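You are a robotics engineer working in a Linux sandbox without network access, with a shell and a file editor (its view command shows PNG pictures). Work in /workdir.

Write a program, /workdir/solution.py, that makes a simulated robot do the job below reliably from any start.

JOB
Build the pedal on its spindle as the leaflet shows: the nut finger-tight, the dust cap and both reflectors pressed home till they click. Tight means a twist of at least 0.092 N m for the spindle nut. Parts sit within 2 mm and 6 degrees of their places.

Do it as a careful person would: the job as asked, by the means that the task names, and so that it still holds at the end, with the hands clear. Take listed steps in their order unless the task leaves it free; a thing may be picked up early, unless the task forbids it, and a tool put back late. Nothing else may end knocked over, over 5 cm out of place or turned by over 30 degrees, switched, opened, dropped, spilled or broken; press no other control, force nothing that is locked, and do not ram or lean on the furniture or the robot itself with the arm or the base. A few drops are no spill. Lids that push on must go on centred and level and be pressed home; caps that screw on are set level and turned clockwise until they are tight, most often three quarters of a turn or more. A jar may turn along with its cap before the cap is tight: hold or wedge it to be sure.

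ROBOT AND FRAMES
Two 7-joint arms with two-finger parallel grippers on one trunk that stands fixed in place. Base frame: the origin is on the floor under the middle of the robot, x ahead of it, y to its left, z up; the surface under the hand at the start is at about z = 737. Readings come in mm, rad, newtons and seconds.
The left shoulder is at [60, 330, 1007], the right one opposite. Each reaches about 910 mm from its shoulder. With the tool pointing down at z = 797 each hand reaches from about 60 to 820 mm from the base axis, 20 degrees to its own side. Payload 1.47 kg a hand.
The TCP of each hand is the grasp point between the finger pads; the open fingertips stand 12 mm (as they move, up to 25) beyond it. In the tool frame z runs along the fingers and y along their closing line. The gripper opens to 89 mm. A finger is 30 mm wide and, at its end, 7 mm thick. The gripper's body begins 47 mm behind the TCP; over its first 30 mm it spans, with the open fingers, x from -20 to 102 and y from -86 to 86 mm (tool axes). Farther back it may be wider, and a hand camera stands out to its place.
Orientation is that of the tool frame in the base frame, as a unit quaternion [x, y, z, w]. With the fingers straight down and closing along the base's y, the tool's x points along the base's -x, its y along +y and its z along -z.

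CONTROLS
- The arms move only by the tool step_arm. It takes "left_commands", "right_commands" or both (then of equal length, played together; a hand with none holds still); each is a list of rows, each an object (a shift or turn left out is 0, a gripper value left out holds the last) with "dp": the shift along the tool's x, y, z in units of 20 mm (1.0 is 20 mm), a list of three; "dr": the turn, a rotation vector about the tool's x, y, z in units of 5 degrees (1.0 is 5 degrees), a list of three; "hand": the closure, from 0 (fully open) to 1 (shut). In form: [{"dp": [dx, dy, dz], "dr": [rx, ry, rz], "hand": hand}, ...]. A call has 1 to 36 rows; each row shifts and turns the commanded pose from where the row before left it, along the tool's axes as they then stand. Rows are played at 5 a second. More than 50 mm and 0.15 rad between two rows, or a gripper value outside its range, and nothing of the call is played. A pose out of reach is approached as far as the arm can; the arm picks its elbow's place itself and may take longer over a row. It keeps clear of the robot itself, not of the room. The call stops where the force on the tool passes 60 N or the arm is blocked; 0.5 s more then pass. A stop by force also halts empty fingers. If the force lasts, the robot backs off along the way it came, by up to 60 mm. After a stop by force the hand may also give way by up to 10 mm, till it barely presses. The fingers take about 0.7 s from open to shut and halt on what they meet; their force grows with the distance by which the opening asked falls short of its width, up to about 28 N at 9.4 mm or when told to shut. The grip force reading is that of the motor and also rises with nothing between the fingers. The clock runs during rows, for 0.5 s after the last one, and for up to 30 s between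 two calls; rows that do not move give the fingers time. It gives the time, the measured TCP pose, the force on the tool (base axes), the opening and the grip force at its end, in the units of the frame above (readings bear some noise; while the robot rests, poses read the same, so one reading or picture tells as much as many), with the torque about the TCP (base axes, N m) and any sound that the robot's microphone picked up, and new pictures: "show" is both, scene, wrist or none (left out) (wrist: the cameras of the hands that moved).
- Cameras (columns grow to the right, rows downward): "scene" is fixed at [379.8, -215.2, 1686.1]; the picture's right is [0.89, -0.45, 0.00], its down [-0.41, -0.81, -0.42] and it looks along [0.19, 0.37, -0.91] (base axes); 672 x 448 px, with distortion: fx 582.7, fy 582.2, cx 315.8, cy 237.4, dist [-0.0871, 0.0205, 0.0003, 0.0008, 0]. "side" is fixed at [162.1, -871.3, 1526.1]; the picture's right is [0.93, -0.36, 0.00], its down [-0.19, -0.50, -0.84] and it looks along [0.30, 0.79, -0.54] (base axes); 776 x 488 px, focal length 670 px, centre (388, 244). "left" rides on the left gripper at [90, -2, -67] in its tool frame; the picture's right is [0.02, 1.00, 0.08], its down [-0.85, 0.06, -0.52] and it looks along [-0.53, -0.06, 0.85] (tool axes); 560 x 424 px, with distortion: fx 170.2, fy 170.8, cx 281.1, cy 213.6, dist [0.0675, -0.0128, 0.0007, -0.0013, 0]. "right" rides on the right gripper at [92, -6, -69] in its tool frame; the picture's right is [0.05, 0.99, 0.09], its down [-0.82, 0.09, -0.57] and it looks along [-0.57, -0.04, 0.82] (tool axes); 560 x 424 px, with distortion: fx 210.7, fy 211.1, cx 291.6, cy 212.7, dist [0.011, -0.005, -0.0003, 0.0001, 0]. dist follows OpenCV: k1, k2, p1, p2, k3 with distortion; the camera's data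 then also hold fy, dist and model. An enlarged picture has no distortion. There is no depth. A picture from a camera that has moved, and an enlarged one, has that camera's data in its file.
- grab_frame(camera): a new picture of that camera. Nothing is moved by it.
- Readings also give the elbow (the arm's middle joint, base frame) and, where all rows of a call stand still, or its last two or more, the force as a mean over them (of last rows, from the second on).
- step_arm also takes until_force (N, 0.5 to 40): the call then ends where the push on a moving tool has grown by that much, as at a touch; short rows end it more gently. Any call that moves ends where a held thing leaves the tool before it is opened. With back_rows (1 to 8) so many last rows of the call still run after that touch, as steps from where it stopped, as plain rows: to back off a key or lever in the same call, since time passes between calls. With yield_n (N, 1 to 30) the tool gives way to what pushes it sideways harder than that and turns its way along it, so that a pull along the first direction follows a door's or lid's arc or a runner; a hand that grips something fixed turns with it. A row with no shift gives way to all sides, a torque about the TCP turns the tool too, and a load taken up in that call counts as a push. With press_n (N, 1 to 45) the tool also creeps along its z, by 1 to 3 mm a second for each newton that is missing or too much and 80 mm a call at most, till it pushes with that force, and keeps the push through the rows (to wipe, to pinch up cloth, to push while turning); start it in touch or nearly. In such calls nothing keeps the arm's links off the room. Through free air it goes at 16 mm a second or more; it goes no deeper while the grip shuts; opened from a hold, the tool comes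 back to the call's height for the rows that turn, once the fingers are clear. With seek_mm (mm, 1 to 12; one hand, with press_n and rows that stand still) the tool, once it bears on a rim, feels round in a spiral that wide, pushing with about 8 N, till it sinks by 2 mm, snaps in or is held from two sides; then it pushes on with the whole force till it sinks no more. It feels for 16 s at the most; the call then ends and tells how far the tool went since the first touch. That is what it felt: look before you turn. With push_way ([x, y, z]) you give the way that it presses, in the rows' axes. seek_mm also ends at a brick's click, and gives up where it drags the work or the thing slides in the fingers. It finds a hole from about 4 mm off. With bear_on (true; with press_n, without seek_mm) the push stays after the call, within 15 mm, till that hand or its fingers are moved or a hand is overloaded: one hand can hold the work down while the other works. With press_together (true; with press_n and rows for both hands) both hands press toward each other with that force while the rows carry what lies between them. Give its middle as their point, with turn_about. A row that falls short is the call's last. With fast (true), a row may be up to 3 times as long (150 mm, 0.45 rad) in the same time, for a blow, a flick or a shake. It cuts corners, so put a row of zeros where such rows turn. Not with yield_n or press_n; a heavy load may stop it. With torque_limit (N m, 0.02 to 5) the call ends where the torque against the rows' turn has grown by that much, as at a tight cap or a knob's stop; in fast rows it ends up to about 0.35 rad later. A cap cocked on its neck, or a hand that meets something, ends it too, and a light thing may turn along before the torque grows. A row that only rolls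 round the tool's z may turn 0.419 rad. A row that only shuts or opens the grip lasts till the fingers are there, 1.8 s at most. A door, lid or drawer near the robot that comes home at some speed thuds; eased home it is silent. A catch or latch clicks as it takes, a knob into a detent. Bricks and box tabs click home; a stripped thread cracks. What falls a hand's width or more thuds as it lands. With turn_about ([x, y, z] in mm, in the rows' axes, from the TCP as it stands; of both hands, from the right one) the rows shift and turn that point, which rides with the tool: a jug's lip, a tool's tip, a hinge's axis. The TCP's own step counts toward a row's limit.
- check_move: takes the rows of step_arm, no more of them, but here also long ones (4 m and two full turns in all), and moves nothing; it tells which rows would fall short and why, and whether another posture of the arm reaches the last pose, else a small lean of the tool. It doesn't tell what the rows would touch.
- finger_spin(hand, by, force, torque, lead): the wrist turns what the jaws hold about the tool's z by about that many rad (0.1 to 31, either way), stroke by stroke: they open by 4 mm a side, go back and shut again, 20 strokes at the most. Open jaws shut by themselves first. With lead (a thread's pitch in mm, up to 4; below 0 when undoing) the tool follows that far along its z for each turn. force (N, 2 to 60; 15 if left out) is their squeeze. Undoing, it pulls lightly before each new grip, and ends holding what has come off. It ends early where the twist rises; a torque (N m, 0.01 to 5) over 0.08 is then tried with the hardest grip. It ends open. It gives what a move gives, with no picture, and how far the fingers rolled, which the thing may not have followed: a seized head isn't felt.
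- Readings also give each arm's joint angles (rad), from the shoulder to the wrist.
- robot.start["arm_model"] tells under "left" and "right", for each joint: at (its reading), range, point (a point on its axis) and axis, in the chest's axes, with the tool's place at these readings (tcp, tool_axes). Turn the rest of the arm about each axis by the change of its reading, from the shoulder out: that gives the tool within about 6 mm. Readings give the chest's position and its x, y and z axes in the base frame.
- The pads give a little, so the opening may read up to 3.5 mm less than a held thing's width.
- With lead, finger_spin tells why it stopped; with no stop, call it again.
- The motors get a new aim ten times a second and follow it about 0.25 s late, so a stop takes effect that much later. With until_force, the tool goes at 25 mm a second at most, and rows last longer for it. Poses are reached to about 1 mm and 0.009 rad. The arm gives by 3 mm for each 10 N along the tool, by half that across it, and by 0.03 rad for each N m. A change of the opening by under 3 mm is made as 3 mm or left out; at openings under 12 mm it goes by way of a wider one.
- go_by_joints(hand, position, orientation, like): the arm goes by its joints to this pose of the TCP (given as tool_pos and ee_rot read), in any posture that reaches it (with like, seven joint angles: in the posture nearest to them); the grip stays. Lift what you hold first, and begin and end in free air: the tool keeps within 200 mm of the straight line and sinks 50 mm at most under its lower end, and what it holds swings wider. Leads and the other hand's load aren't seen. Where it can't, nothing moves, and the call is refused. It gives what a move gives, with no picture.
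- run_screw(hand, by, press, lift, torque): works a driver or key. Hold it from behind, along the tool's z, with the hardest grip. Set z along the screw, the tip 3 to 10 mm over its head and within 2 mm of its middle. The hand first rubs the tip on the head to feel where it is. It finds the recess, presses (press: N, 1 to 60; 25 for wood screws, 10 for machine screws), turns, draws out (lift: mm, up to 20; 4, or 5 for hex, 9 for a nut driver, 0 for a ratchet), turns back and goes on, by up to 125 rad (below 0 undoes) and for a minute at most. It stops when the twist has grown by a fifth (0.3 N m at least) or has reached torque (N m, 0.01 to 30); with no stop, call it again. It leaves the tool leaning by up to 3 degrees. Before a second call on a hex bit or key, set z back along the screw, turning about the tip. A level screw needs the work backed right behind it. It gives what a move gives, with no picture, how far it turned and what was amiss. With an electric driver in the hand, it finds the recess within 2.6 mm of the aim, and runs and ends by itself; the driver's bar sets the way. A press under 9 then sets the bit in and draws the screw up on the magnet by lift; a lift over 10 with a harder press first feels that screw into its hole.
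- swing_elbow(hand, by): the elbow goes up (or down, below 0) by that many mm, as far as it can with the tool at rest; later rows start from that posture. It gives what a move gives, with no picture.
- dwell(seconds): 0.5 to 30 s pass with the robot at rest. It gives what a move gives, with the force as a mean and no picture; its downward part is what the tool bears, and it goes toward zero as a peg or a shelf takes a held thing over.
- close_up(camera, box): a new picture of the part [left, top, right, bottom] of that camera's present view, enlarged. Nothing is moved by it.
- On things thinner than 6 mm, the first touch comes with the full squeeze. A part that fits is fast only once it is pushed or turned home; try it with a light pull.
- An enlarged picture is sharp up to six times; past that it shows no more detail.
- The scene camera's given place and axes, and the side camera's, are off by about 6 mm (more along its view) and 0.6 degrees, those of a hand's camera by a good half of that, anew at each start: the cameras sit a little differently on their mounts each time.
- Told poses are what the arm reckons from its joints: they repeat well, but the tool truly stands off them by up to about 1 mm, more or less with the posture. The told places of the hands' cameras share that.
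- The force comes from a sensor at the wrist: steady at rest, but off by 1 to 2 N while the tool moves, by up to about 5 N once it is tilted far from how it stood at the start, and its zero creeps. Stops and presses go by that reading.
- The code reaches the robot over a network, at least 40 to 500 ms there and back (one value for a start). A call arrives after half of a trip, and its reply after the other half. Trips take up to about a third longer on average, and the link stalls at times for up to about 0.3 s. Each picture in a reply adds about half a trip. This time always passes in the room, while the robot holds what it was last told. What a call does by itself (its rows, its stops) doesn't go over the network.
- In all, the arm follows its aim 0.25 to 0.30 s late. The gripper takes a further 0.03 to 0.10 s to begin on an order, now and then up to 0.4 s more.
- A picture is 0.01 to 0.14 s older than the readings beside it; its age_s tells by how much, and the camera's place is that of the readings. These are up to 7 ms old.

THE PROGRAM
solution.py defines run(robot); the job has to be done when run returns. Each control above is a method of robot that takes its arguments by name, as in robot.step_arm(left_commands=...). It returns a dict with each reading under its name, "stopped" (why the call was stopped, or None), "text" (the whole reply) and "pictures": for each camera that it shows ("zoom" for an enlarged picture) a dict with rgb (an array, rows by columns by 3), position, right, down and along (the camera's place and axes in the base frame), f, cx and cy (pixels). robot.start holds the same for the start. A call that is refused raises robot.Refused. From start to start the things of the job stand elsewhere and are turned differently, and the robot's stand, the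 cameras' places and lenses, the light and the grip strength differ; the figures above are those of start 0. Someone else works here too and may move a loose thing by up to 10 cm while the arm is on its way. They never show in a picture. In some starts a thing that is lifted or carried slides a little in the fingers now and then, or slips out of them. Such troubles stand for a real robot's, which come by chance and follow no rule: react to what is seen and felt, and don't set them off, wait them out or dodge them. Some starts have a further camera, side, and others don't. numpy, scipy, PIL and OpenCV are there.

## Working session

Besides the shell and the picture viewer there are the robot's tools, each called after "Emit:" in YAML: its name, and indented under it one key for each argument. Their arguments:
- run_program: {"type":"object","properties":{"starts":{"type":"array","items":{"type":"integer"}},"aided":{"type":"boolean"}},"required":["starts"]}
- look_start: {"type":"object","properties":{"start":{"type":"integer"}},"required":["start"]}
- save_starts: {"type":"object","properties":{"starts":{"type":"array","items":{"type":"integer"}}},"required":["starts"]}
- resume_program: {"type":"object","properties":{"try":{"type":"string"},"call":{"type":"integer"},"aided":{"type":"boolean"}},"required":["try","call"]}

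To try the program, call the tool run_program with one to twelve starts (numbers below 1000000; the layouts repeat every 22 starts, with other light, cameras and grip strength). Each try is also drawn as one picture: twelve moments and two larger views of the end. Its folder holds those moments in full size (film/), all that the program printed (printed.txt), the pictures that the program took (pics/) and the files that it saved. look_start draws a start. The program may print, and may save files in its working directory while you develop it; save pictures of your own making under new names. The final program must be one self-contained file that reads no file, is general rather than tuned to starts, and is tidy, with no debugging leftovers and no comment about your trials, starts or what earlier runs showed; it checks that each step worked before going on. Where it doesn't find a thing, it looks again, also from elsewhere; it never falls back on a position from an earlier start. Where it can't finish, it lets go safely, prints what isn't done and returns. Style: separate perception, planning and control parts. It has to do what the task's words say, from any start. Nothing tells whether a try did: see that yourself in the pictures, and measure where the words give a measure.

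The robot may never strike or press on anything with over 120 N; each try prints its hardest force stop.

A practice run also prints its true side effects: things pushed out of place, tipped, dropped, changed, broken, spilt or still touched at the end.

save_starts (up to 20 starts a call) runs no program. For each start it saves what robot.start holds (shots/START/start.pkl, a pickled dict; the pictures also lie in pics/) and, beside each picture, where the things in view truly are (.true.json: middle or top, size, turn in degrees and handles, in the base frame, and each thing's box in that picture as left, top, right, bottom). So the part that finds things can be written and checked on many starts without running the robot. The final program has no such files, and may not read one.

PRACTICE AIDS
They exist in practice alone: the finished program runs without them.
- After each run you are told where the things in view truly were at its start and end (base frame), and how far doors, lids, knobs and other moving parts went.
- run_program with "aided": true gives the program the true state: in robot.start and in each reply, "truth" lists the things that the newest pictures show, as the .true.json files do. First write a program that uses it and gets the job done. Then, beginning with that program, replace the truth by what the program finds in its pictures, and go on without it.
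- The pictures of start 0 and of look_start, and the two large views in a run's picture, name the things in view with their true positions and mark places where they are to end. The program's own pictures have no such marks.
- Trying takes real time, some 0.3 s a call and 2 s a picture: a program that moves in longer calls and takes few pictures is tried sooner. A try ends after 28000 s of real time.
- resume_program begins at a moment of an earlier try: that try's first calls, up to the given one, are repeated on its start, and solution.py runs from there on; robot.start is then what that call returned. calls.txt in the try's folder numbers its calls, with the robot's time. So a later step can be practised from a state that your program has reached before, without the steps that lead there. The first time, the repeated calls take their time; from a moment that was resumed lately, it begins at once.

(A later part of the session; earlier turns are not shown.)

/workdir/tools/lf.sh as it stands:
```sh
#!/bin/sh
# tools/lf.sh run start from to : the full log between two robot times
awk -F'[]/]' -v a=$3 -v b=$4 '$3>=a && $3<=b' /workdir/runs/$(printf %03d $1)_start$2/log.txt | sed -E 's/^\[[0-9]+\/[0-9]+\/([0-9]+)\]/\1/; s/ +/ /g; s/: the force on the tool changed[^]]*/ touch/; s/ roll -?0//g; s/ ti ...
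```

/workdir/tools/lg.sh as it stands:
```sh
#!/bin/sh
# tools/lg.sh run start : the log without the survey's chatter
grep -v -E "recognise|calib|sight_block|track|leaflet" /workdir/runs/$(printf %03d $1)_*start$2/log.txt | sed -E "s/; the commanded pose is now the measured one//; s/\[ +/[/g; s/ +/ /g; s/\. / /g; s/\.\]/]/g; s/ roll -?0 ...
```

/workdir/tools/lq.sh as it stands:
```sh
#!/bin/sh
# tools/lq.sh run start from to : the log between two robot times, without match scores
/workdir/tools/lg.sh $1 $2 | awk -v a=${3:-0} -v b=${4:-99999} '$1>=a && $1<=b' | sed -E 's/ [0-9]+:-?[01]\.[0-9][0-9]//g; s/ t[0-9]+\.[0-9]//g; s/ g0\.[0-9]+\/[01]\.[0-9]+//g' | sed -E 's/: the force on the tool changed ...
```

```bash
cd /workdir && cp -r src /tmp/src_040; cp -r src src_040.bak; W=250 tools/lq.sh 40 97 | awk '/transfer dust cap/{f=1} f' | grep -v "not reached" | cut -c1-250
```

```text
796 transfer dust cap left cost 51.5 w 30 pick [837 65 762] face 168 lean 29 roll -8 end [595 241 763] face 165 lean 15 foot [2.23 0 13.57]
813 loose dust cap True [849.72 64.62 744.35] [844.88 64.34 752.76] yaw -13.8 tilt 150.1 table 730.7 
813 transfer dust cap left cost 48.8 w 30 pick [833 64 759] face -177 lean 30 end [533 242 762] face 165 lean 0 foot [7 -0 11.48]
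829 work_free True -3.8:-2 -7.5:-2 -10.8:-2 w 29.9
829 transfer dust cap left cost 44.0 w 30 end [533 242 762] face 165 lean 0 foot [7 -0 11.48]
836 reply left ['heard: thud', 'stopped in row 5 (left hand): the held thing left the tool'] [657 168 873] face 173 lean 12 roll -2 w 0.0 F [0.1 -0.6 0.1]
836 SETBACK the dust cap is not in the fingers
846 UNWIND right [-1 -8 26 108 -1 70 25]
850 transfer dust cap left cost 1.1 w 30 pick [662 202 756] face 175 lean 5 end [640 -25 878] face 135 lean 5 h 0.9 foot [-0.75 -0 25.67]
870 loose dust cap True [663.64 199.93 741.19] [663.64 199.93 731.49] yaw 4.0 table 731.5 
870 transfer dust cap left cost 1.0 w 30 pick [662 200 757] face 169 lean 5 end [641 -27 879] face 135 lean 5 h 0.9 foot [-0.75 0 25.67]
883 work_free True -3.6:-2 -7.0:-2 -10.9:-2 w 29.9
883 transfer dust cap left cost 0.1 w 30 end [641 -27 879] face 135 lean 5 h 0.9 foot [-0.75 0 25.67]
890 fixture True [642.04 -26.96 742.35] yaw -0.4 body [0 0 0] yaw -90.0
890 held d(tool) [-0.72 -0.01 0.46] rot [-0.14 0.06 0.07]
895 held d(tool) [0.06 -0.02 -0.03] rot [0.02 0.03 -0.01]
901 press [7.5 5 1.8] 6.2 6.1:1 6.1:3 6.2:6 6.1:2 w 29.9
905 press [1.3 8 4 ] 0.2 0.0:3 0.1:8(-4,2) 0.2:8 0.1:0 w 29.9
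908 touch dust cap left cost 0.4 w 0 end [642 -27 899] face 150 lean -0 foot [0 0 47.61]
914 fixture True [642.13 -26.98 742.3 ] yaw -0.4 body [0 0 0] yaw -89.9
914 mounted dust cap True [0.1 0.31 1.86] yaw 1.5 tilt 0.5 high 84 
914 touch dust cap left cost 0.4 w 0 end [642 -27 899] face 150 lean -0 foot [0 0 47.61]
936 press [11.9 44 3.5] 6.0 4.5:3 4.6:8 4.7:10 4.8:14 4.8:18 5.0:22(-4,3) 5.0:25 5.1:28(-4,2) 5.2:32(-4,3) 5.4:36(-4,2) 6.0:39['heard: snap'] 5.6:1 w 0.0
944 fixture True [642.61 -27.1 742.6 ] yaw -0.4 body [0 0 0] yaw -89.5
944 mounted dust cap True [0 -0.04 0.57] yaw 2.4 tilt 0.5 high 87 
944 transfer first reflector right cost 3.4 w 4 pick [737 -191 807] face 174 lean 5 end [648 -66 874] face -180 lean 5 h 13.1 foot [-10.81 -0 63.55]
970 loose first reflector True [732.81 -188.59 766.85] [732.81 -188.59 742.51] yaw 83.8 table 731.3 
970 transfer first reflector right cost 3.4 w 4 pick [738 -189 807] face 174 lean 5 end [649 -65 874] face -180 lean 5 h 13.1 foot [-10.81 -0 63.55]
979 work_free True -4.0:0 -8.1:0 w 4.8
979 transfer first reflector right cost 1.7 w 4 end [649 -65 874] face -180 lean 5 h 13.1 foot [-10.81 -0 63.55]
987 fixture True [642.56 -27.14 743.32] yaw -0.3 body [0 0 0] yaw -89.6
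987 held d(tool) [-0.59 -0.34 0.11] rot [0.78 -1.14 -0.18]
994 held d(tool) [0.19 0.4 -0.06] rot [-0.47 0.14 -0.21]
1000 press [9 5 1.8] 9.3 9.1:0 w 4.8
1008 press [29.6 8 4 ] 30.4 30.1:0 w 4.8
1011 touch first reflector right cost 0.5 w 0 end [643 -66 874] face -90 lean -0 foot [0 0 76.79]
1021 fixture True [642.85 -27.13 742.81] yaw -0.3 body [0 -0 0] yaw -89.4
1021 mounted first reflector True [1.36 -0.26 1.34] yaw -2.8 tilt 1.7 high -108 
1021 touch first reflector right cost 0.5 w 0 end [643 -66 874] face -90 lean -0 foot [0 0 76.79]
1035 press [11.4 40 3.5] 5.6 4.5:3 5.6:6['heard: snap'] 5.5:1 w 0.0
1044 fixture True [642.73 -27.02 742.98] yaw -0.3 body [0 0 0] yaw -88.6
1044 mounted first reflector True [0.02 0.56 0.04] yaw -0.3 tilt 0.7 high -14 
1044 transfer second reflector right cost 4.1 w 4 pick [742 -100 808] face 177 lean 10 end [645 12 875] face -179 lean 10 h 13.0 foot [-14.58 0 62.95]
1058 loose second reflector True [738.71 -100.05 766.81] [738.71 -100.05 742.52] yaw 85.8 table 731.4 
1058 transfer second reflector right cost 4.1 w 4 pick [742 -100 807] face 176 lean 10 end [645 12 874] face -179 lean 10 h 13.0 foot [-14.58 0 62.95]
1068 work_free True -12.2:0 w 4.8
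1068 transfer second reflector right cost 1.8 w 4 end [645 12 874] face -179 lean 10 h 13.0 foot [-14.58 0 62.95]
1075 fixture True [642.1 -26.94 742.6 ] yaw -0.3 body [0 0 0] yaw -88.5
1075 held d(tool) [1.34 0.05 -0.15] rot [0.25 2.45 -0.21]
1081 held d(tool) [1.45 -0.1 1.22] rot [0.13 0.69 -0.23]
1087 press [9 5 1.8] 3.9 3.7:3 3.8:4 3.9:6 3.9:1 w 4.8
1092 press [6 4 1.8] 0.0 0.0:2 0.0:4 0.0:6 0.0:0 w 4.8
1095 press [6 4 1.8] 0.2 0.1:2 0.2:4 0.2:1 w 4.8
1099 press [6 4 1.8] 0.0 0.0:3 0.0:5 0.0:1 w 4.8
1101 press [34.8 8 4 ] 0.1 0.0:4 0.1:8 0.0:0>1.9 w 4.8
1105 held d(tool) [-0.38 0.09 -1.25] rot [-0.02 0.5 0.14]
1110 press [9 5 1.8] 2.9 2.8:3 2.9:5 2.8:2 w 4.8
1114 press [6 4 1.8] 0.0 -0.1:2 0.0:4 0.0:0 w 4.8
1117 press [6 4 1.8] 0.0 -0.1:2 0.0:4 0.0:0 w 4.8
1122 press [6 4 1.8] 0.0 -0.1:2 0.0:4 0.0:6 0.0:0 w 4.8
1126 held d(tool) [0.36 -0.4 -0.37] rot [0.49 -0.06 -0.18]
1131 press [9 5 1.8] 2.2 2.4:2 2.2:4 2.2:6 2.2:1 w 4.8
1135 press [6 4 1.8] 0.1 0.1:2 0.1:5 0.1:0 w 4.8
1138 press [6 4 1.8] 0.1 0.1:2 0.1:5 0.0:2 w 4.8
1143 press [6 4 1.8] 0.0 -0.1:1 -0.1:3 0.0:5 -0.1:0 w 4.8
1146 held d(tool) [-2.24 0.31 -1.93] rot [-0.44 0.17 -0.14]
1151 press [9 5 1.8] 0.8 0.8:2 0.8:4 0.8:6 0.8:0 w 4.8
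1154 press [6 4 1.8] -0.1 -0.1:2 -0.1:5 0.1:0 w 4.8
1158 press [6 4 1.8] 0.0 0.0:3 0.0:5 0.0:0 w 4.8
1161 press [6 4 1.8] 0.0 -0.1:2 0.0:5 0.0:1 w 4.8
1164 held d(tool) [-0.09 0.06 0.21] rot [0.01 1.24 0.25]
1169 press [9 5 1.8] 1.0 0.9:2 0.9:5 1.0:6 0.9:1 w 4.8
1173 press [6 4 1.8] -0.1 -0.4:1 -0.2:4 -0.1:6 -0.3:0 w 4.8
1177 press [6 4 1.8] 0.0 -0.2:2 0.0:5 -0.1:1 w 4.8
1180 press [6 4 1.8] -0.2 -0.3:2 -0.2:5 -0.1:0 w 4.8
1181 SETBACK it did not go on
1181 transfer second reflector right cost 3.8 w 4 end [650 13 872] face -179 lean 5 h 13.0 foot [-14.13 0.01 60.68]
1186 fixture True [642.37 -27.27 742.55] yaw -0.3 body [0 0 0] yaw -99.8
1186 held d(tool) [-0.4 -0.07 0.29] rot [0.02 -0.37 -0.24]
1194 held d(tool) [0.23 0.21 -0.15] rot [-0.23 0.29 0.2 ]
1199 press [9 5 1.8] 1.5 1.5:1 1.5:3 1.5:5 1.5:2 w 4.8
1203 press [6 4 1.8] 0.1 0.0:2 0.1:4 0.0:1 w 4.8
1207 press [6 4 1.8] 0.0 -0.1:1 0.0:4 0.0:6 -0.1:0 w 4.8
1212 press [6 4 1.8] 0.0 -0.1:1 0.0:3 0.0:6 0.2:0 w 4.8
1215 held d(tool) [-0.12 -0.2 0.17] rot [0.25 1.3 0.26]
1220 press [9 5 1.8] 1.8 1.8:2 1.8:4 1.8:6 1.7:0 w 4.8
1225 press [6 4 1.8] 0.1 0.1:2 0.1:4 0.1:6 0.1:1 w 4.8
1228 press [6 4 1.8] 0.1 0.0:2 0.1:4 0.0:1 w 4.8
1232 press [6 4 1.8] -0.1 -0.1:4 -0.1:6 -0.1:1 w 4.8
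1235 held d(tool) [0.04 0.08 -0 ] rot [-0.13 1.39 -0.08]
1241 press [9 5 1.8] 2.1 2.0:2 2.1:4 2.1:7 2.1:4 w 4.8
1245 press [6 4 1.8] 0.0 0.0:2 0.0:4 0.0:6 0.0:2 w 4.8
1249 press [6 4 1.8] -0.2 -0.4:2 -0.2:4 -0.2:0 w 4.8
1252 press [6 4 1.8] 0.0 0.0:2 0.0:4 0.0:0 w 4.8
1258 held d(tool) [-0.25 -0.04 0.31] rot [-0.05 1.11 -0.22]
1263 press [9 5 1.8] 2.3 2.2:2 2.3:4 2.3:6 2.2:0 w 4.8
1267 press [6 4 1.8] 0.1 0.1:2 0.1:4 -0.1:1 w 4.8
1271 press [6 4 1.8] 0.1 0.0:3 0.1:6 -0.3:0>1.5 w 4.8
1276 press [6 4 1.8] -0.2 -0.3:1 -0.2:3 -0.2:5 -0.4:-1 w 4.8
1280 held d(tool) [-0.07 -0 0.16] rot [0.05 1.81 0.28]
1286 press [9 5 1.8] 2.7 2.5:2 2.6:4 2.7:7 2.5:1 w 4.8
1289 press [6 4 1.8] -0.2 -0.3:2 -0.2:4 -0.3:0 w 4.8
1293 press [6 4 1.8] 0.2 0.1:2 0.2:3 0.2:6 0.1:1 w 4.8
1297 press [6 4 1.8] 0.3 0.0:2 0.3:5 0.2:1 w 4.8
1298 SETBACK it did not go on
1298 transfer second reflector right cost 7.6 w 4 end [495 160 793] face 180 lean -1 foot [-14.7 -0 61.46]
1305 held d(tool) [0.17 0.1 -0.45] rot [-0.11 0.88 0.26]
1317 press [30 2 1.8] 17.8 17.7:1 17.8:4 17.8:2 w 4.8
1320 transfer second reflector left cost 3.4 w 4 pick [473 161 797] face 180 lean -0 end [642 12 874] face 170 lean -0 h 13.0 foot [7 -0 63.62]
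1341 loose second reflector False [480.26 160.71 757.86] [480.26 160.71 733.57] yaw 90.0 table 731.4 
1341 SETBACK it could not be taken from where it was last seen
1347 transfer second reflector right cost 15.5 w 4 pick [475 161 757] face 180 lean 60 end [474 -174 783] face 135 lean -30 foot [-15.46 -0 12.69]
1369 loose second reflector True [503.17 160.36 736.73] [478.88 160.63 736.73] yaw 89.4 tilt 90.0 table 730.7 
1369 transfer second reflector right cost 15.5 w 4 pick [476 161 756] face 179 lean 60 end [474 -174 783] face 135 lean -30 foot [-15.46 -0 12.69]
1381 work_free True -3.6:-3 -8.0:-2 w 4.8
1381 transfer second reflector right cost 9.9 w 4 end [474 -174 783] face 135 lean -30 foot [-15.46 -0 12.69]
1394 held d(tool) [0.41 0.34 -0.13] rot [0.41 -1.36 -0.15]
1407 press [30 2 1.8] 19.9 19.9:4 19.7:0>-1.9 w 4.8
1410 transfer second reflector left cost 3.4 w 4 pick [455 -154 794] face 135 lean 0 end [642 12 873] face 170 lean -0 h 13.0 foot [7 -0 15.03]
1416 UNWIND right [0 -8 24 108 -1 69 25]
1435 loose second reflector True [459.38 -158.83 755.49] [459.38 -158.83 779.78] yaw 45.1 tilt 180.0 table 731.2 
1435 transfer second reflector left cost 3.4 w 4 pick [454 -154 795] face 135 lean -0 end [642 12 873] face 170 lean -0 h 13.0 foot [7 -0 15.03]
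1445 work_free True -10.4:0 w 4.8
1445 transfer second reflector left cost 1.8 w 4 end [642 12 873] face 170 lean -0 h 13.0 foot [7 -0 15.03]
1455 fixture True [642.37 -27.47 742.54] yaw -0.4 body [0 0 0] yaw -101.0
1455 held d(tool) [-0.12 0.02 -0.47] rot [-0.32 2.72 0.01]
1459 held d(tool) [-1.78 -0.08 -1.54] rot [0.1 0.68 -0.15]
1465 press [9 5 1.8] 8.5 8.7:0 w 4.8
1473 press [30.3 8 4 ] 30.9 11.6:1 12.9:4 16.4:4 22.4:2 27.6:2 30.9:3 30.9:1 w 4.8
1476 touch second reflector left cost 0.7 w 0 end [650 11 874] face 79 lean -0 foot [0 0 76.79]
1486 fixture True [642.8 -27.65 742.6 ] yaw -0.4 body [0 0 0] yaw -102.5
1486 mounted second reflector True [-0.21 0.35 1.23] yaw -1.1 tilt 0.5 high 48 
1486 touch second reflector left cost 0.7 w 0 end [651 10 874] face 77 lean -0 foot [0 0 76.79]
1499 press [11.3 40 3.5] 5.6 4.5:2 5.6:6['heard: snap'] 5.5:1 w 0.0
1508 fixture True [642.78 -27.73 743.05] yaw -0.2 body [-0 0 0] yaw -98.9
1508 mounted second reflector True [-0.49 -1.21 -0.17] yaw 0.6 tilt 1.7 high 143 
1508 touch body left cost 3.1 w 30 end [642 -26 862] face 104 lean 10 foot [-11.9 -0 80.09]
1521 fixture True [642.7 -27.42 742.7 ] yaw -0.4 body [0 0 0] yaw -98.7
1541 fixture True [642.76 -27.52 742.95] yaw -0.4 body [0 0 0] yaw -89.8
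```

```bash
cd /workdir && W=200 tools/lf.sh 40 97 980 1300 | grep "held\|loose\|fixture" | cut -c1-170; python3 dev/view.py 4 400 40/97:$(W=200 tools/lf.sh 40 97 980 1300 | grep "held" | sed -E 's/.* v([0-9]+):.*/\1/' | head -12 | tr '\n' ',' | sed 's/,$//')
```

```text
987 fixture True [642.56 -27.14 743.32] yaw -0.3 body [0. 0. 0.] yaw -89.6 v95:0.80 v96:0.88 =0.81 t0.2 v95:0.80 v96:0.78 =0.76 t0.2 g0.925/0.929
987 held d(tool) [-0.59 -0.34 0.11] rot [ 0.78 -1.14 -0.18] v97:0.84
994 held d(tool) [ 0.19 0.4 -0.06] rot [-0.47 0.14 -0.21] v98:0.86
1021 fixture True [642.85 -27.13 742.81] yaw -0.3 body [ 0. -0. 0.] yaw -89.4 v99:0.88 v100:0.88 =0.88 t0.1 v99:0.79 v100:0.70 =0.70 t0.1 g0.928/0.929
1044 fixture True [642.73 -27.02 742.98] yaw -0.3 body [0. 0. 0.] yaw -88.6 v101:0.88 v102:0.90 =0.88 t0.0 v101:0.78 v102:0.74 =0.75 t0.1 g0.928/0.929
1058 loose second reflector True [ 738.71 -100.05 766.81] [ 738.71 -100.05 742.52] yaw 85.8 table 731.4 v103:0.82 v104:0.82 =0.81 t0.3 
1075 fixture True [642.1 -26.94 742.6 ] yaw -0.3 body [0. 0. 0.] yaw -88.5 v105:0.70 v106:0.84 =0.84 t0.2 v105:0.73 v106:0.80 =0.74 t0.3 g0.933/0.929
1075 held d(tool) [ 1.34 0.05 -0.15] rot [ 0.25 2.45 -0.21] v107:0.77
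1081 held d(tool) [ 1.45 -0.1 1.22] rot [ 0.13 0.69 -0.23] v108:0.66
1105 held d(tool) [-0.38 0.09 -1.25] rot [-0.02 0.5 0.14] v109:0.75
1126 held d(tool) [ 0.36 -0.4 -0.37] rot [ 0.49 -0.06 -0.18] v110:0.75
1146 held d(tool) [-2.24 0.31 -1.93] rot [-0.44 0.17 -0.14] v111:0.72
1164 held d(tool) [-0.09 0.06 0.21] rot [0.01 1.24 0.25] v112:0.73
1186 fixture True [642.37 -27.27 742.55] yaw -0.3 body [0. 0. 0.] yaw -99.8 v113:0.85 v114:0.86 =0.86 t0.4 v113:0.17 v114:0.26 =0.12 t0.1 v113:0.76 v114:0.72 =0.72 t0.2 g
1186 held d(tool) [-0.4 -0.07 0.29] rot [ 0.02 -0.37 -0.24] v115:0.74
1194 held d(tool) [ 0.23 0.21 -0.15] rot [-0.23 0.29 0.2 ] v116:0.76
1215 held d(tool) [-0.12 -0.2 0.17] rot [0.25 1.3 0.26] v117:0.76
1235 held d(tool) [ 0.04 0.08 -0. ] rot [-0.13 1.39 -0.08] v118:0.76
1258 held d(tool) [-0.25 -0.04 0.31] rot [-0.05 1.11 -0.22] v119:0.74
1280 held d(tool) [-0.07 -0. 0.16] rot [0.05 1.81 0.28] v120:0.74
```

View /tmp/a.png

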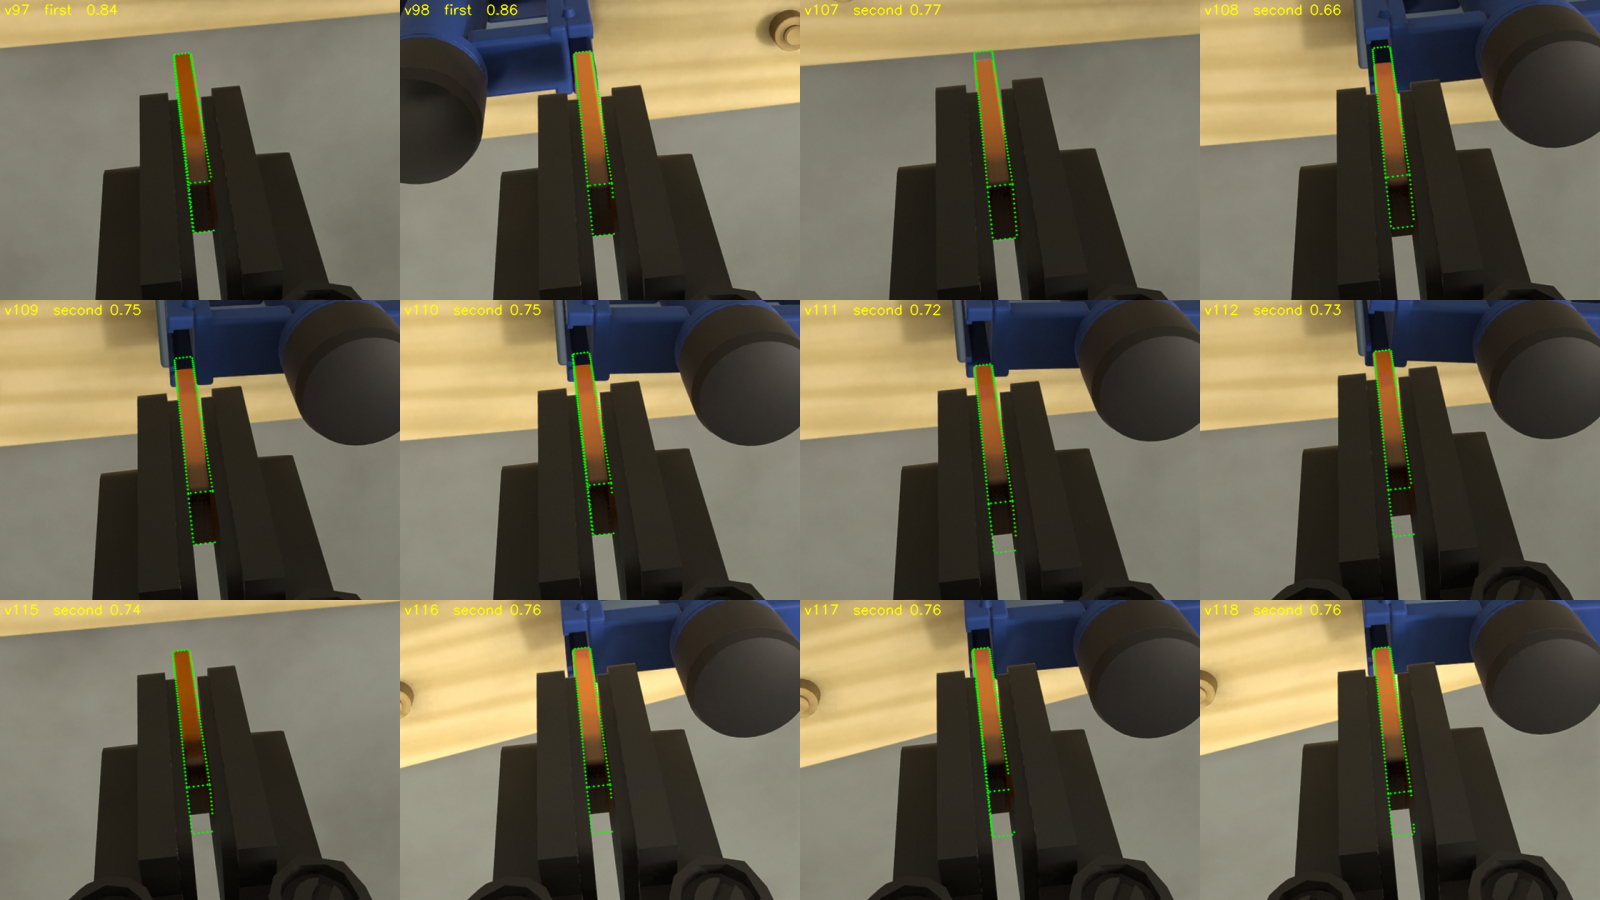

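```bash
cd /workdir && cat src/30_vision.py
```

```text
# ---------------------------------------------------------------------------------------------
# Perception: matching shapes to pictures
# ---------------------------------------------------------------------------------------------

class View:
    """A picture without distortion, the pose of its camera, and the (shape, pose) of each finger in it."""

    def __init__(self, picture, pose, blockers=()):
        self.rgb = picture["rgb"].astype(np.float32)
        self.size = np.array(self.rgb.shape[1::-1])
        self.focal, self.centre = picture["f"], np.array([picture["cx"], picture["cy"]]) - 0.5
        self.pose, self.blockers = pose, list(blockers)
        self.fields = {}

    @property
    def eye(self):
        return place(self.pose)

    def grain(self, points):
        """The size of a pixel at these points."""
        return np.maximum((points - self.eye) @ self.pose[:3, 2], 1.0) / self.focal

    def project(self, points):
        return ((points - self.eye) @ self.pose[:3, :2]) / self.grain(points)[..., None] + self.centre

    def cast(self, pixels, point, normal=UP):
        """Where the rays through these pixels meet a plane."""
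        rays = (pixels - self.centre) / self.focal @ self.pose[:3, :2].T + self.pose[:3, 2]
        return self.eye + rays * ((point - self.eye) @ normal / (rays @ normal))[..., None]

    def shows(self, points):
        pixels = self.project(points)
        return ((pixels > 3) & (pixels < self.size - 4)).all(-1)

    def edge_field(self, shrink):
        """Edges of the shrunk picture as complex numbers: twice their direction, and a strength up to 1."""
        if shrink not in self.fields:
            small = cv2.resize(self.rgb, None, fx=1 / shrink, fy=1 / shrink, interpolation=cv2.INTER_AREA)
            small = 22 * np.sqrt(cv2.GaussianBlur(small, (0, 0), 0.5 + 0.5 / shrink) + 10)
            slope = (cv2.Scharr(small, -1, 1, 0) + 1j * cv2.Scharr(small, -1, 0, 1)) / 32
            field = (slope ** 2).sum(-1)
            self.fields[shrink] = (field / (abs(field) + 25)).astype(np.complex64)
        return self.fields[shrink]


def sample(image, pixels):
    pixels = np.asarray(pixels, np.float32)
    return cv2.remap(image, pixels[..., 0], pixels[..., 1], cv2.INTER_LINEAR, borderMode=cv2.BORDER_REPLICATE)


def unblocked(view, points, blockers=()):
    """Which points are in the picture and not behind one of the blockers, each a (shape, pose)."""
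    seen = view.shows(points)
    for shape, pose in [*view.blockers, *blockers]:
        back = inverse(pose)
        seen[seen] = ~shape.hides(apply(back, points[seen]), apply(back, view.eye))
    return seen


class Trace:
    """The edges that a shape in a given pose should show in one view."""

    def __init__(self, view, shape, pose, blockers=()):
        points, tangents, contour = shape.outline(apply(inverse(pose), view.eye))
        points = apply(pose, points)
        seen = unblocked(view, points, blockers)
        self.view, self.points, self.tangents = view, points[seen], tangents[seen] @ pose[:3, :3].T
        foreshortening = length(np.cross(unit(self.tangents), unit(self.points - view.eye)))
        self.weights = np.where(contour[seen], 1.0, 0.5) * foreshortening

    def drawn(self, motion=np.eye(4)):
        """The moved points, their pixels and the edges' normals in the picture."""
        points = apply(motion, self.points)
        pixels = self.view.project(points)
        along = self.view.project(apply(motion, self.points + 0.1 * self.tangents)) - pixels
        return points, pixels, unit(along[:, ::-1] * [1, -1])

    def best_shift(self, shrink, reach):
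        """How well the edges agree with the picture (up to 1) at the best shift within reach, in pixels."""
        if len(self.points) < 8:
            return 0.0, np.zeros(2)
        some = np.linspace(0, len(self.points) - 1, min(len(self.points), 200)).astype(int)
        _, pixels, normals = self.drawn()
        cols, rows = ((pixels[some] + 0.5) / shrink).astype(int).T
        steps = int(np.ceil(reach / shrink))
        field = np.pad(self.view.edge_field(shrink), (steps, steps + 1))
        windows = np.lib.stride_tricks.sliding_window_view(field, (2 * steps + 1,) * 2)[rows, cols]
        expected = self.weights[some] * (normals[some] @ [1, -1j]) ** 2 / self.weights[some].sum()
        scores = np.einsum("i,ijk->jk", expected.astype(np.complex64), windows).real
        row, col = np.unravel_index(scores.argmax(), scores.shape)
        return float(scores[row, col]), (np.array([col, row]) - steps) * shrink

    def gaps(self, motion, reach):
        """For each moved point: itself, the way across its edge, the mm to the picture's edge, and a weight."""
        points, pixels, normals = self.drawn(motion)
        grain = self.view.grain(points)
        step, ticks = max(reach / np.median(grain) / 8, 0.35), np.arange(-9, 10)
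        image = cv2.GaussianBlur(self.view.rgb, (0, 0), max(0.6, 0.7 * step))
        line = pixels[:, None] + step * ticks[:, None] * normals[:, None]
        colours = sum(sample(image, line + side * normals[:, None, ::-1] * [1, -1]) for side in (-2, 0, 2)) / 3
        slope = length(colours[:, 2:] - colours[:, :-2]) / (2 * step)
        before, here, after = slope[:, :-2], slope[:, 1:-1], slope[:, 2:]
        peaks = here * ((here >= after) & (here > before))
        best = np.arange(len(points)), np.argmax(np.sqrt(peaks) * np.exp(-0.5 * (ticks[2:-2] / 6) ** 2), 1)
        between = 0.5 * (before - after)[best] / np.minimum((before - 2 * here + after)[best], -1e-6)
        gaps = (ticks[2:-2][best[1]] + np.clip(between, -0.5, 0.5)) * step * grain
        strength = (peaks[best] * max(1.0, step)) ** 2
        weights = self.weights * strength / (strength + 9) / (1 + (gaps / (2.8 * step * grain)) ** 2) ** 2
        across = normals @ self.view.pose[:3, :2].T
        across -= np.outer(dot(normals, pixels - self.view.centre) / self.view.focal, self.view.pose[:3, 2])
        return points, across, gaps, weights / (0.025 + 1.6 * grain ** 2)


def fit(traces, pivot, spread, reach):
    """The motion that lays the traces on the pictures' edges, found within about reach mm.

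    The spread tells how far it may go: shifts along and turns about the pivot's axes, and growth.
    """
    spread, values = np.append(spread, [1e-6] * (7 - len(spread))), np.zeros(7)
    traces = [trace for trace in traces if len(trace.points) >= 8]
    motion, back = np.eye(4), inverse(pivot)
    for now in np.geomspace(reach, 0.25, 7) if traces else ():
        points, across, gaps, weights = map(np.concatenate, zip(*[trace.gaps(motion, now) for trace in traces]))
        points, across = apply(back, points) - values[:3], across @ pivot[:3, :3]
        slopes = np.column_stack([across, np.radians(np.cross(points, across)), dot(points, across)]) * spread
        normal = slopes.T @ (slopes * weights[:, None]) + np.eye(7)
        values += spread * np.linalg.solve(normal, slopes.T @ (weights * gaps) - values / spread)
        motion = pivot @ nudge(values) @ grown(1 + values[6]) @ back
    return motion


def agreement(view, shape, pose, blockers=()):
    """How well the picture shows the shape in just this pose, from about 0 to 1."""
    shrink = max(1, round(0.3 / view.grain(apply(pose, shape.middle))))
    return Trace(view, shape, pose, blockers).best_shift(shrink, 0)[0]


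def refine(views, shape, pose, spread, reach, blockers=(), axes=np.eye(4)):
    """The pose that fits these views best, starting from one that is nearly right."""
    for now in (reach, min(reach, 0.6)):
        pivot = placed(axes, apply(pose, shape.middle))
        pose = fit([Trace(view, shape, pose, blockers) for view in views], pivot, spread, now) @ pose
    return pose


def match(view, shape, guesses, radius, spread, blockers=(), axes=np.eye(4), level=True):
    """Slides each guess up to radius mm, level or across the view, and refines the best: (agreement, pose)."""
    found = []
    for guess in guesses:
        middle = apply(guess, shape.middle)
        grain = view.grain(middle)
        shrink = max(1, round(np.clip(shape.radius / 32, 0.45, 5) / grain))
        score, offset = Trace(view, shape, guess, blockers).best_shift(shrink, radius / grain)
        target = view.cast(view.project(middle) + offset, middle, UP if level else unit(middle - view.eye))
        found.append((score, shift(*target - middle) @ guess, 2.2 * shrink * grain))
    poses = [refine([view], shape, pose, spread, reach, blockers, axes)
             for _, pose, reach in sorted(found, key=lambda entry: -entry[0])[:3]]
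    return best_of((agreement(view, shape, pose, blockers), pose) for pose in poses)


def camera_error(sightings):
    """The motion that takes a hand camera from its told pose to its true one, in the tool frame.

    Each sighting is a view in the tool frame and the pose of a finger that it shows.
    """
    rows, wanted = [], []
    for view, pose in sightings:
        trace = Trace(view, finger_shape(), pose)
        middle = trace.points.mean(0)
        grain = view.grain(middle)
        _, offset = trace.best_shift(max(1, round(0.8 / grain)), 11 / grain)
        seen = view.cast(view.project(middle) + offset, middle, unit(middle - view.eye))
        rows.append(np.eye(3) - np.outer(*[unit(seen - view.eye)] * 2))
        wanted.append(rows[-1] @ (seen - middle))
    motion = shift(*np.linalg.lstsq(np.vstack(rows), np.concatenate(wanted), rcond=None)[0])
    for reach in (2.0, 0.6):
        traces = [Trace(view, finger_shape(), motion @ pose) for view, pose in sightings]
        motion = fit(traces, traces[0].view.pose, [4, 4, 4, 0.2, 0.2, 0.2], reach) @ motion
    return min(agreement(view, finger_shape(), motion @ pose) for view, pose in sightings), inverse(motion)
```

```bash
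cd /workdir && for d in runs/038_start* runs/039_start119 runs/039_start121 runs/040_start*; do echo "== $d"; awk '/transfer first reflector/{f=1} f' $d/log.txt | grep "held d\|held None\|press \[9\|SETBACK\|transfer.*cost [0-9.]* w [0-9]* end" | sed -E 's/^\[[0-9]+\/[0-9]+\/([0-9]+)\]//; s/ +/ /g; s/held d\(tool\)//; s/press \[9. 5. 1.8\] ([-0-9.]+).*/P\1/; s/transfer (f|s).* (left|right) cost.* w ([0-9]+) end.*face ([-0-9]+) lean ([-0-9]+).*/\n\1 \2 w\3 l\5/' | tr -d '\n' | sed -E 's/ ?([fs]) (left|right)/\n\1 \2/g' | cut -c1-260; echo; done
```

```text
== runs/038_start110
 SETBACK it could not be taken from where it was last seen
f right w52 l15  [0.65 0.66 1.39] rot [0.01 3.46 0.09] v100:0.91 SETBACK it could not be taken from where it was last seen
f right w13 l-45  [-1.03 -0.06 -0.63] rot [ 0.32 -0.04 -0.3 ] v133:0.86  [ 0.81 -0.06 0.58] rot [-0.11 0.04 0.11] v134:0.84 P9.0
s right w5 l5  [-1.07 0.9 -1.02] rot [-0.05 -0.82 -0.91] v143:0.85  [ 0.08 -0.28 0.18] rot [ 0.41 0.29 -0.52] v144:0.85 P8.7

== runs/038_start111

f right w5 l15  [ 0.11 0.1 -0.89] rot [-0.37 -0.46 -0.15] v102:0.86  [ 0.16 0.18 -0.17] rot [-0.13 -0.02 -0.12] v103:0.83 P10.3
s right w5 l15  [-0.26 -0.17 -2.01] rot [ 0.23 -0.89 -0.44] v116:0.85  [ 0.34 0.25 -0.55] rot [-0.1 -0.13 -0.55] v117:0.83 P9.2

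== runs/038_start112

== runs/038_start122

f right w5 l-0  [-0.26 -0.05 -0.08] rot [ 0.36 -0.39 -0.03] v98:0.89  [ 0.58 -0.14 -0.63] rot [ 0.22 -0.19 -0.12] v99:0.89 P9.3
s right w5 l15  [0.38 0.08 0.04] rot [ 0.19 0.38 -0.14] v108:0.81  [ 0.17 -1.16 0.13] rot [-0.1 0.31 0.44] v109:0.72 P10.8

== runs/038_start124

f right w4 l15  [ 0.63 -0.22 -1.42] rot [ 0.59 -0.79 0.08] v91:0.85  [ 0.47 -0.12 -0.38] rot [0.15 0.03 0.02] v92:0.81 P10.8
s right w4 l10  [-0.11 -0.77 -0.22] rot [0.06 0.02 0.78] v105:0.78  [ 0.7 0.3 -0.6] rot [ 0.62 -0.01 -0.01] v106:0.75 P9.3

== runs/038_start125

f right w5 l10  [-0.68 -0.14 -0.8 ] rot [-0.43 0.11 0.73] v91:0.85  [-0.03 -0.19 0.36] rot [ 0.21 0.5 -0.16] v92:0.81 P8.7
s right w5 l5  [-0.17 -0.24 0.3 ] rot [-0.21 0.17 0.84] v101:0.89  [-0.09 -0.05 0.24] rot [ 0.01 0.26 -0.15] v102:0.87 P9.0

== runs/038_start127

f right w4 l10  [-0.26 -0.01 -0.53] rot [ 0.53 -0.47 0.02] v128:0.86  [-0.12 0.49 0.48] rot [-0.31 0.46 -1.15] v129:0.88 P5.7
s right w4 l5  [-0.2 -0.17 -0.53] rot [ 0.47 0.05 -0.05] v138:0.90  [ 0.18 -0.17 -0.22] rot [ 0.25 -0.1 0.18] v139:0.84 P8.6

== runs/038_start129

f right w4 l15  [-0.58 -0.54 -0.06] rot [-0.17 -0.73 1.04] v92:0.87  [-0.1 -0.04 0.26] rot [-0.02 0.23 -0.09] v93:0.87 P10.3
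s right w4 l10  [-0.18 0.1 0.09] rot [-0.75 -1.21 0.4 ] v102:0.84  [ 0.24 -0.53 0.02] rot [0.49 0.29 0.84] v103:0.83 P9.0

== runs/038_start97

== runs/039_start119

f right w4 l5  [ 1.79 0.19 -0.05] rot [-0.05 2.31 -0.09] v86:0.75  [-1.9 0.19 -0.33] rot [-0.19 -2.81 -0.22] v87:0.80 P9.5
s right w4 l10  [ 0.12 -0.33 -0.75] rot [ 0.63 -0.96 0.06] v96:0.82  [ 0.26 -0.1 -0.03] rot [0.13 0.19 0.05] v97:0.78 P10.1

== runs/039_start121

f right w4 l5  [ 0.12 -0.63 -0.13] rot [ 0.96 -1.1 0.14] v102:0.88  [ 0.2 -0.07 -0.22] rot [ 0.05 -0.11 0.01] v103:0.87 P9.1 SETBACK the body did not stay square to the board SETBACK the body did not stay square to the board SETBACK the body did not stay squar

== runs/040_start114

f right w4 l-0  [-1.35 -0.05 -1.24] rot [ 0.02 -0.56 0.2 ] v86:0.83  [0.13 0.04 0.12] rot [-0.14 0.51 0.3 ] v87:0.87 P8.7
s right w4 l10  [-0.92 -0.1 -0.7 ] rot [ 0.44 -0.97 -0.15] v96:0.89  [ 0.62 -0.17 -0.67] rot [ 0.25 -0.25 0.06] v97:0.86 P9.2

== runs/040_start126

f right w4 l10  [ 0.08 0.01 -0.32] rot [ 0. -0.44 -0. ] v93:0.78  [ 0.56 -0.22 -0.86] rot [ 0.32 -0.13 0.08] v94:0.74 P9.8
s right w4 l10  [ 1.37 -0.23 0.41] rot [-0.08 1.82 0.14] v103:0.85  [-1.67 0.01 -0.53] rot [-0.04 -2.5 0.07] v104:0.88 P9.4

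== runs/040_start128

f right w4 l22  [ 0.86 -0.11 0.6 ] rot [ 0.73 -0.1 -0.04] v93:0.81  [-0.21 0.29 0.45] rot [-0.15 0.36 -0.54] v94:0.84 P3.2
s right w4 l10  [ 0.19 0.52 -0.05] rot [ 0.02 -0.39 -0.69] v103:0.91  [ 0.06 -0.07 0.07] rot [ 0.16 0.16 -0.27] v104:0.89 P10.1

== runs/040_start134

f right w5 l10  [ 0.71 -0.22 -0.49] rot [ 0.03 -0.59 0.49] v86:0.85  [-0.07 -0.08 0.27] rot [-0.15 0.17 -0.29] v87:0.80 P9.0
s right w5 l15  [-0.36 -0.33 -1.08] rot [ 0.03 -0.26 0. ] v96:0.86  [ 0.4 0.24 -0.24] rot [-0.34 0.05 0.01] v97:0.83 P9.9

== runs/040_start135

f right w4 l10  [ 0.33 -0.03 0.01] rot [ 0.33 -0.8 -0.06] v92:0.86  [ 0.36 0.34 -0.38] rot [-0.35 -0.13 -0.12] v93:0.86 P9.4
s right w4 l5  [0.2 0.26 0.13] rot [-0.67 -0.08 0.64] v106:0.80  [ 0.01 -0.08 0.01] rot [-0.03 0.01 0.05] v107:0.84 P8.7

== runs/040_start137

f right w4 l15  [ 0.48 -0.02 -0.79] rot [ 0.44 -0.91 -0. ] v94:0.83  [ 0.34 -0.19 -0.27] rot [0.27 0. 0.03] v95:0.79 P9.5
s right w4 l15  [ 0.5 -0.4 -0.21] rot [ 0.89 -0.73 0.05] v104:0.83  [ 0.29 -0.03 -0.36] rot [ 0.1 -0.15 -0.05] v105:0.82 P10.7

== runs/040_start138

f left w4 l10  [-0.26 -0.16 -0.45] rot [-0.97 -0.48 -0.18] v96:0.67  [ 0.83 0.48 -0.69] rot [-0.65 -0.15 -0.17] v97:0.73 P9.6
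s left w4 l5  [-0.29 0.28 -0.24] rot [ 0. -0.92 -0.4 ] v106:0.76  [0.23 0.15 0.05] rot [-0.74 0.36 -0.19] v107:0.68 P9.3

== runs/040_start139

f right w4 l5  [ 0.07 0.03 -1.08] rot [ 0.4 -1.5 -0.45] v92:0.88  [0.14 0.1 0.02] rot [-0.15 0.2 0.12] v93:0.85 P8.6
s right w4 l10  [ 0.09 0.12 -0.87] rot [ 0.17 -1.51 0.12] v106:0.83  [ 0.27 0.35 -0.3 ] rot [-0.38 -0.05 -0.09] v107:0.83 P8.7

== runs/040_start140

f right w5 l10  [ 0.01 -0.17 -0.99] rot [ 0.47 -0.39 0.12] v95:0.85  [ 0.81 -0.18 -0.99] rot [ 0.21 -0.53 0.1 ] v96:0.86 P9.1
s right w5 l-0  [ 0.17 -0.04 -0.52] rot [ 0.31 -0.75 -0.09] v109:0.91  [ 0.04 -0.09 -0.02] rot [ 0.14 0.03 -0.07] v110:0.90 P9.0

== runs/040_start143

f right w4 l10  [-0.03 -0.01 -1.27] rot [-0.33 -0.89 0.12] v120:0.89  [ 0.4 -0.23 -0.42] rot [ 0.22 -0.18 0.06] v121:0.85 P9.0
s right w4 l-0  [-0.21 0.02 -0.12] rot [-0.27 -0.18 -0.14] v134:0.90  [ 0.37 -0.21 -0.6 ] rot [ 0.16 -0.49 -0. ] v135:0.89 P8.9

== runs/040_start145

f right w5 l-0  [-0.48 -0.13 0.1 ] rot [ 0.33 -0.83 0.03] v94:0.86  [ 0.3 -0.21 -0.03] rot [ 0.39 0.36 -0.41] v95:0.85 P9.0
s right w5 l5  [-0.54 -0.2 0.21] rot [ 0.7 -0.17 -0.66] v104:0.90  [0.17 0.01 0.06] rot [ 0.02 0.29 -0.25] v105:0.88 P9.6

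== runs/040_start97

f right w4 l5  [-0.59 -0.34 0.11] rot [ 0.78 -1.14 -0.18] v97:0.84  [ 0.19 0.4 -0.06] rot [-0.47 0.14 -0.21] v98:0.86 P9.3
s right w4 l10  [ 1.34 0.05 -0.15] rot [ 0.25 2.45 -0.21] v107:0.77  [ 1.45 -0.1 1.22] rot [ 0.13 0.69 -0.23] v108:0.66 P3.9  [-0.38 0.09 -1.25] rot [-0.02 0.5 0.14] v109:0.75 P2.9  [ 0.36 -0.4 -0.37] rot [ 0.49 -0.06 -0.18] v110:0.75 P2.2  [-2.24 0.31 -1.93] 
s right w4 l5  [-0.4 -0.07 0.29] rot [ 0.02 -0.37 -0.24] v115:0.74  [ 0.23 0.21 -0.15] rot [-0.23 0.29 0.2 ] v116:0.76 P1.5  [-0.12 -0.2 0.17] rot [0.25 1.3 0.26] v117:0.76 P1.8  [ 0.04 0.08 -0. ] rot [-0.13 1.39 -0.08] v118:0.76 P2.1  [-0.25 -0.04 0.31] rot [
s right w4 l-1  [ 0.17 0.1 -0.45] rot [-0.11 0.88 0.26] v121:0.78 SETBACK it could not be taken from where it was last seen
s right w4 l-30  [ 0.41 0.34 -0.13] rot [ 0.41 -1.36 -0.15] v132:0.80
s left w4 l-0  [-0.12 0.02 -0.47] rot [-0.32 2.72 0.01] v137:0.81  [-1.78 -0.08 -1.54] rot [ 0.1 0.68 -0.15] v138:0.75 P8.5
```

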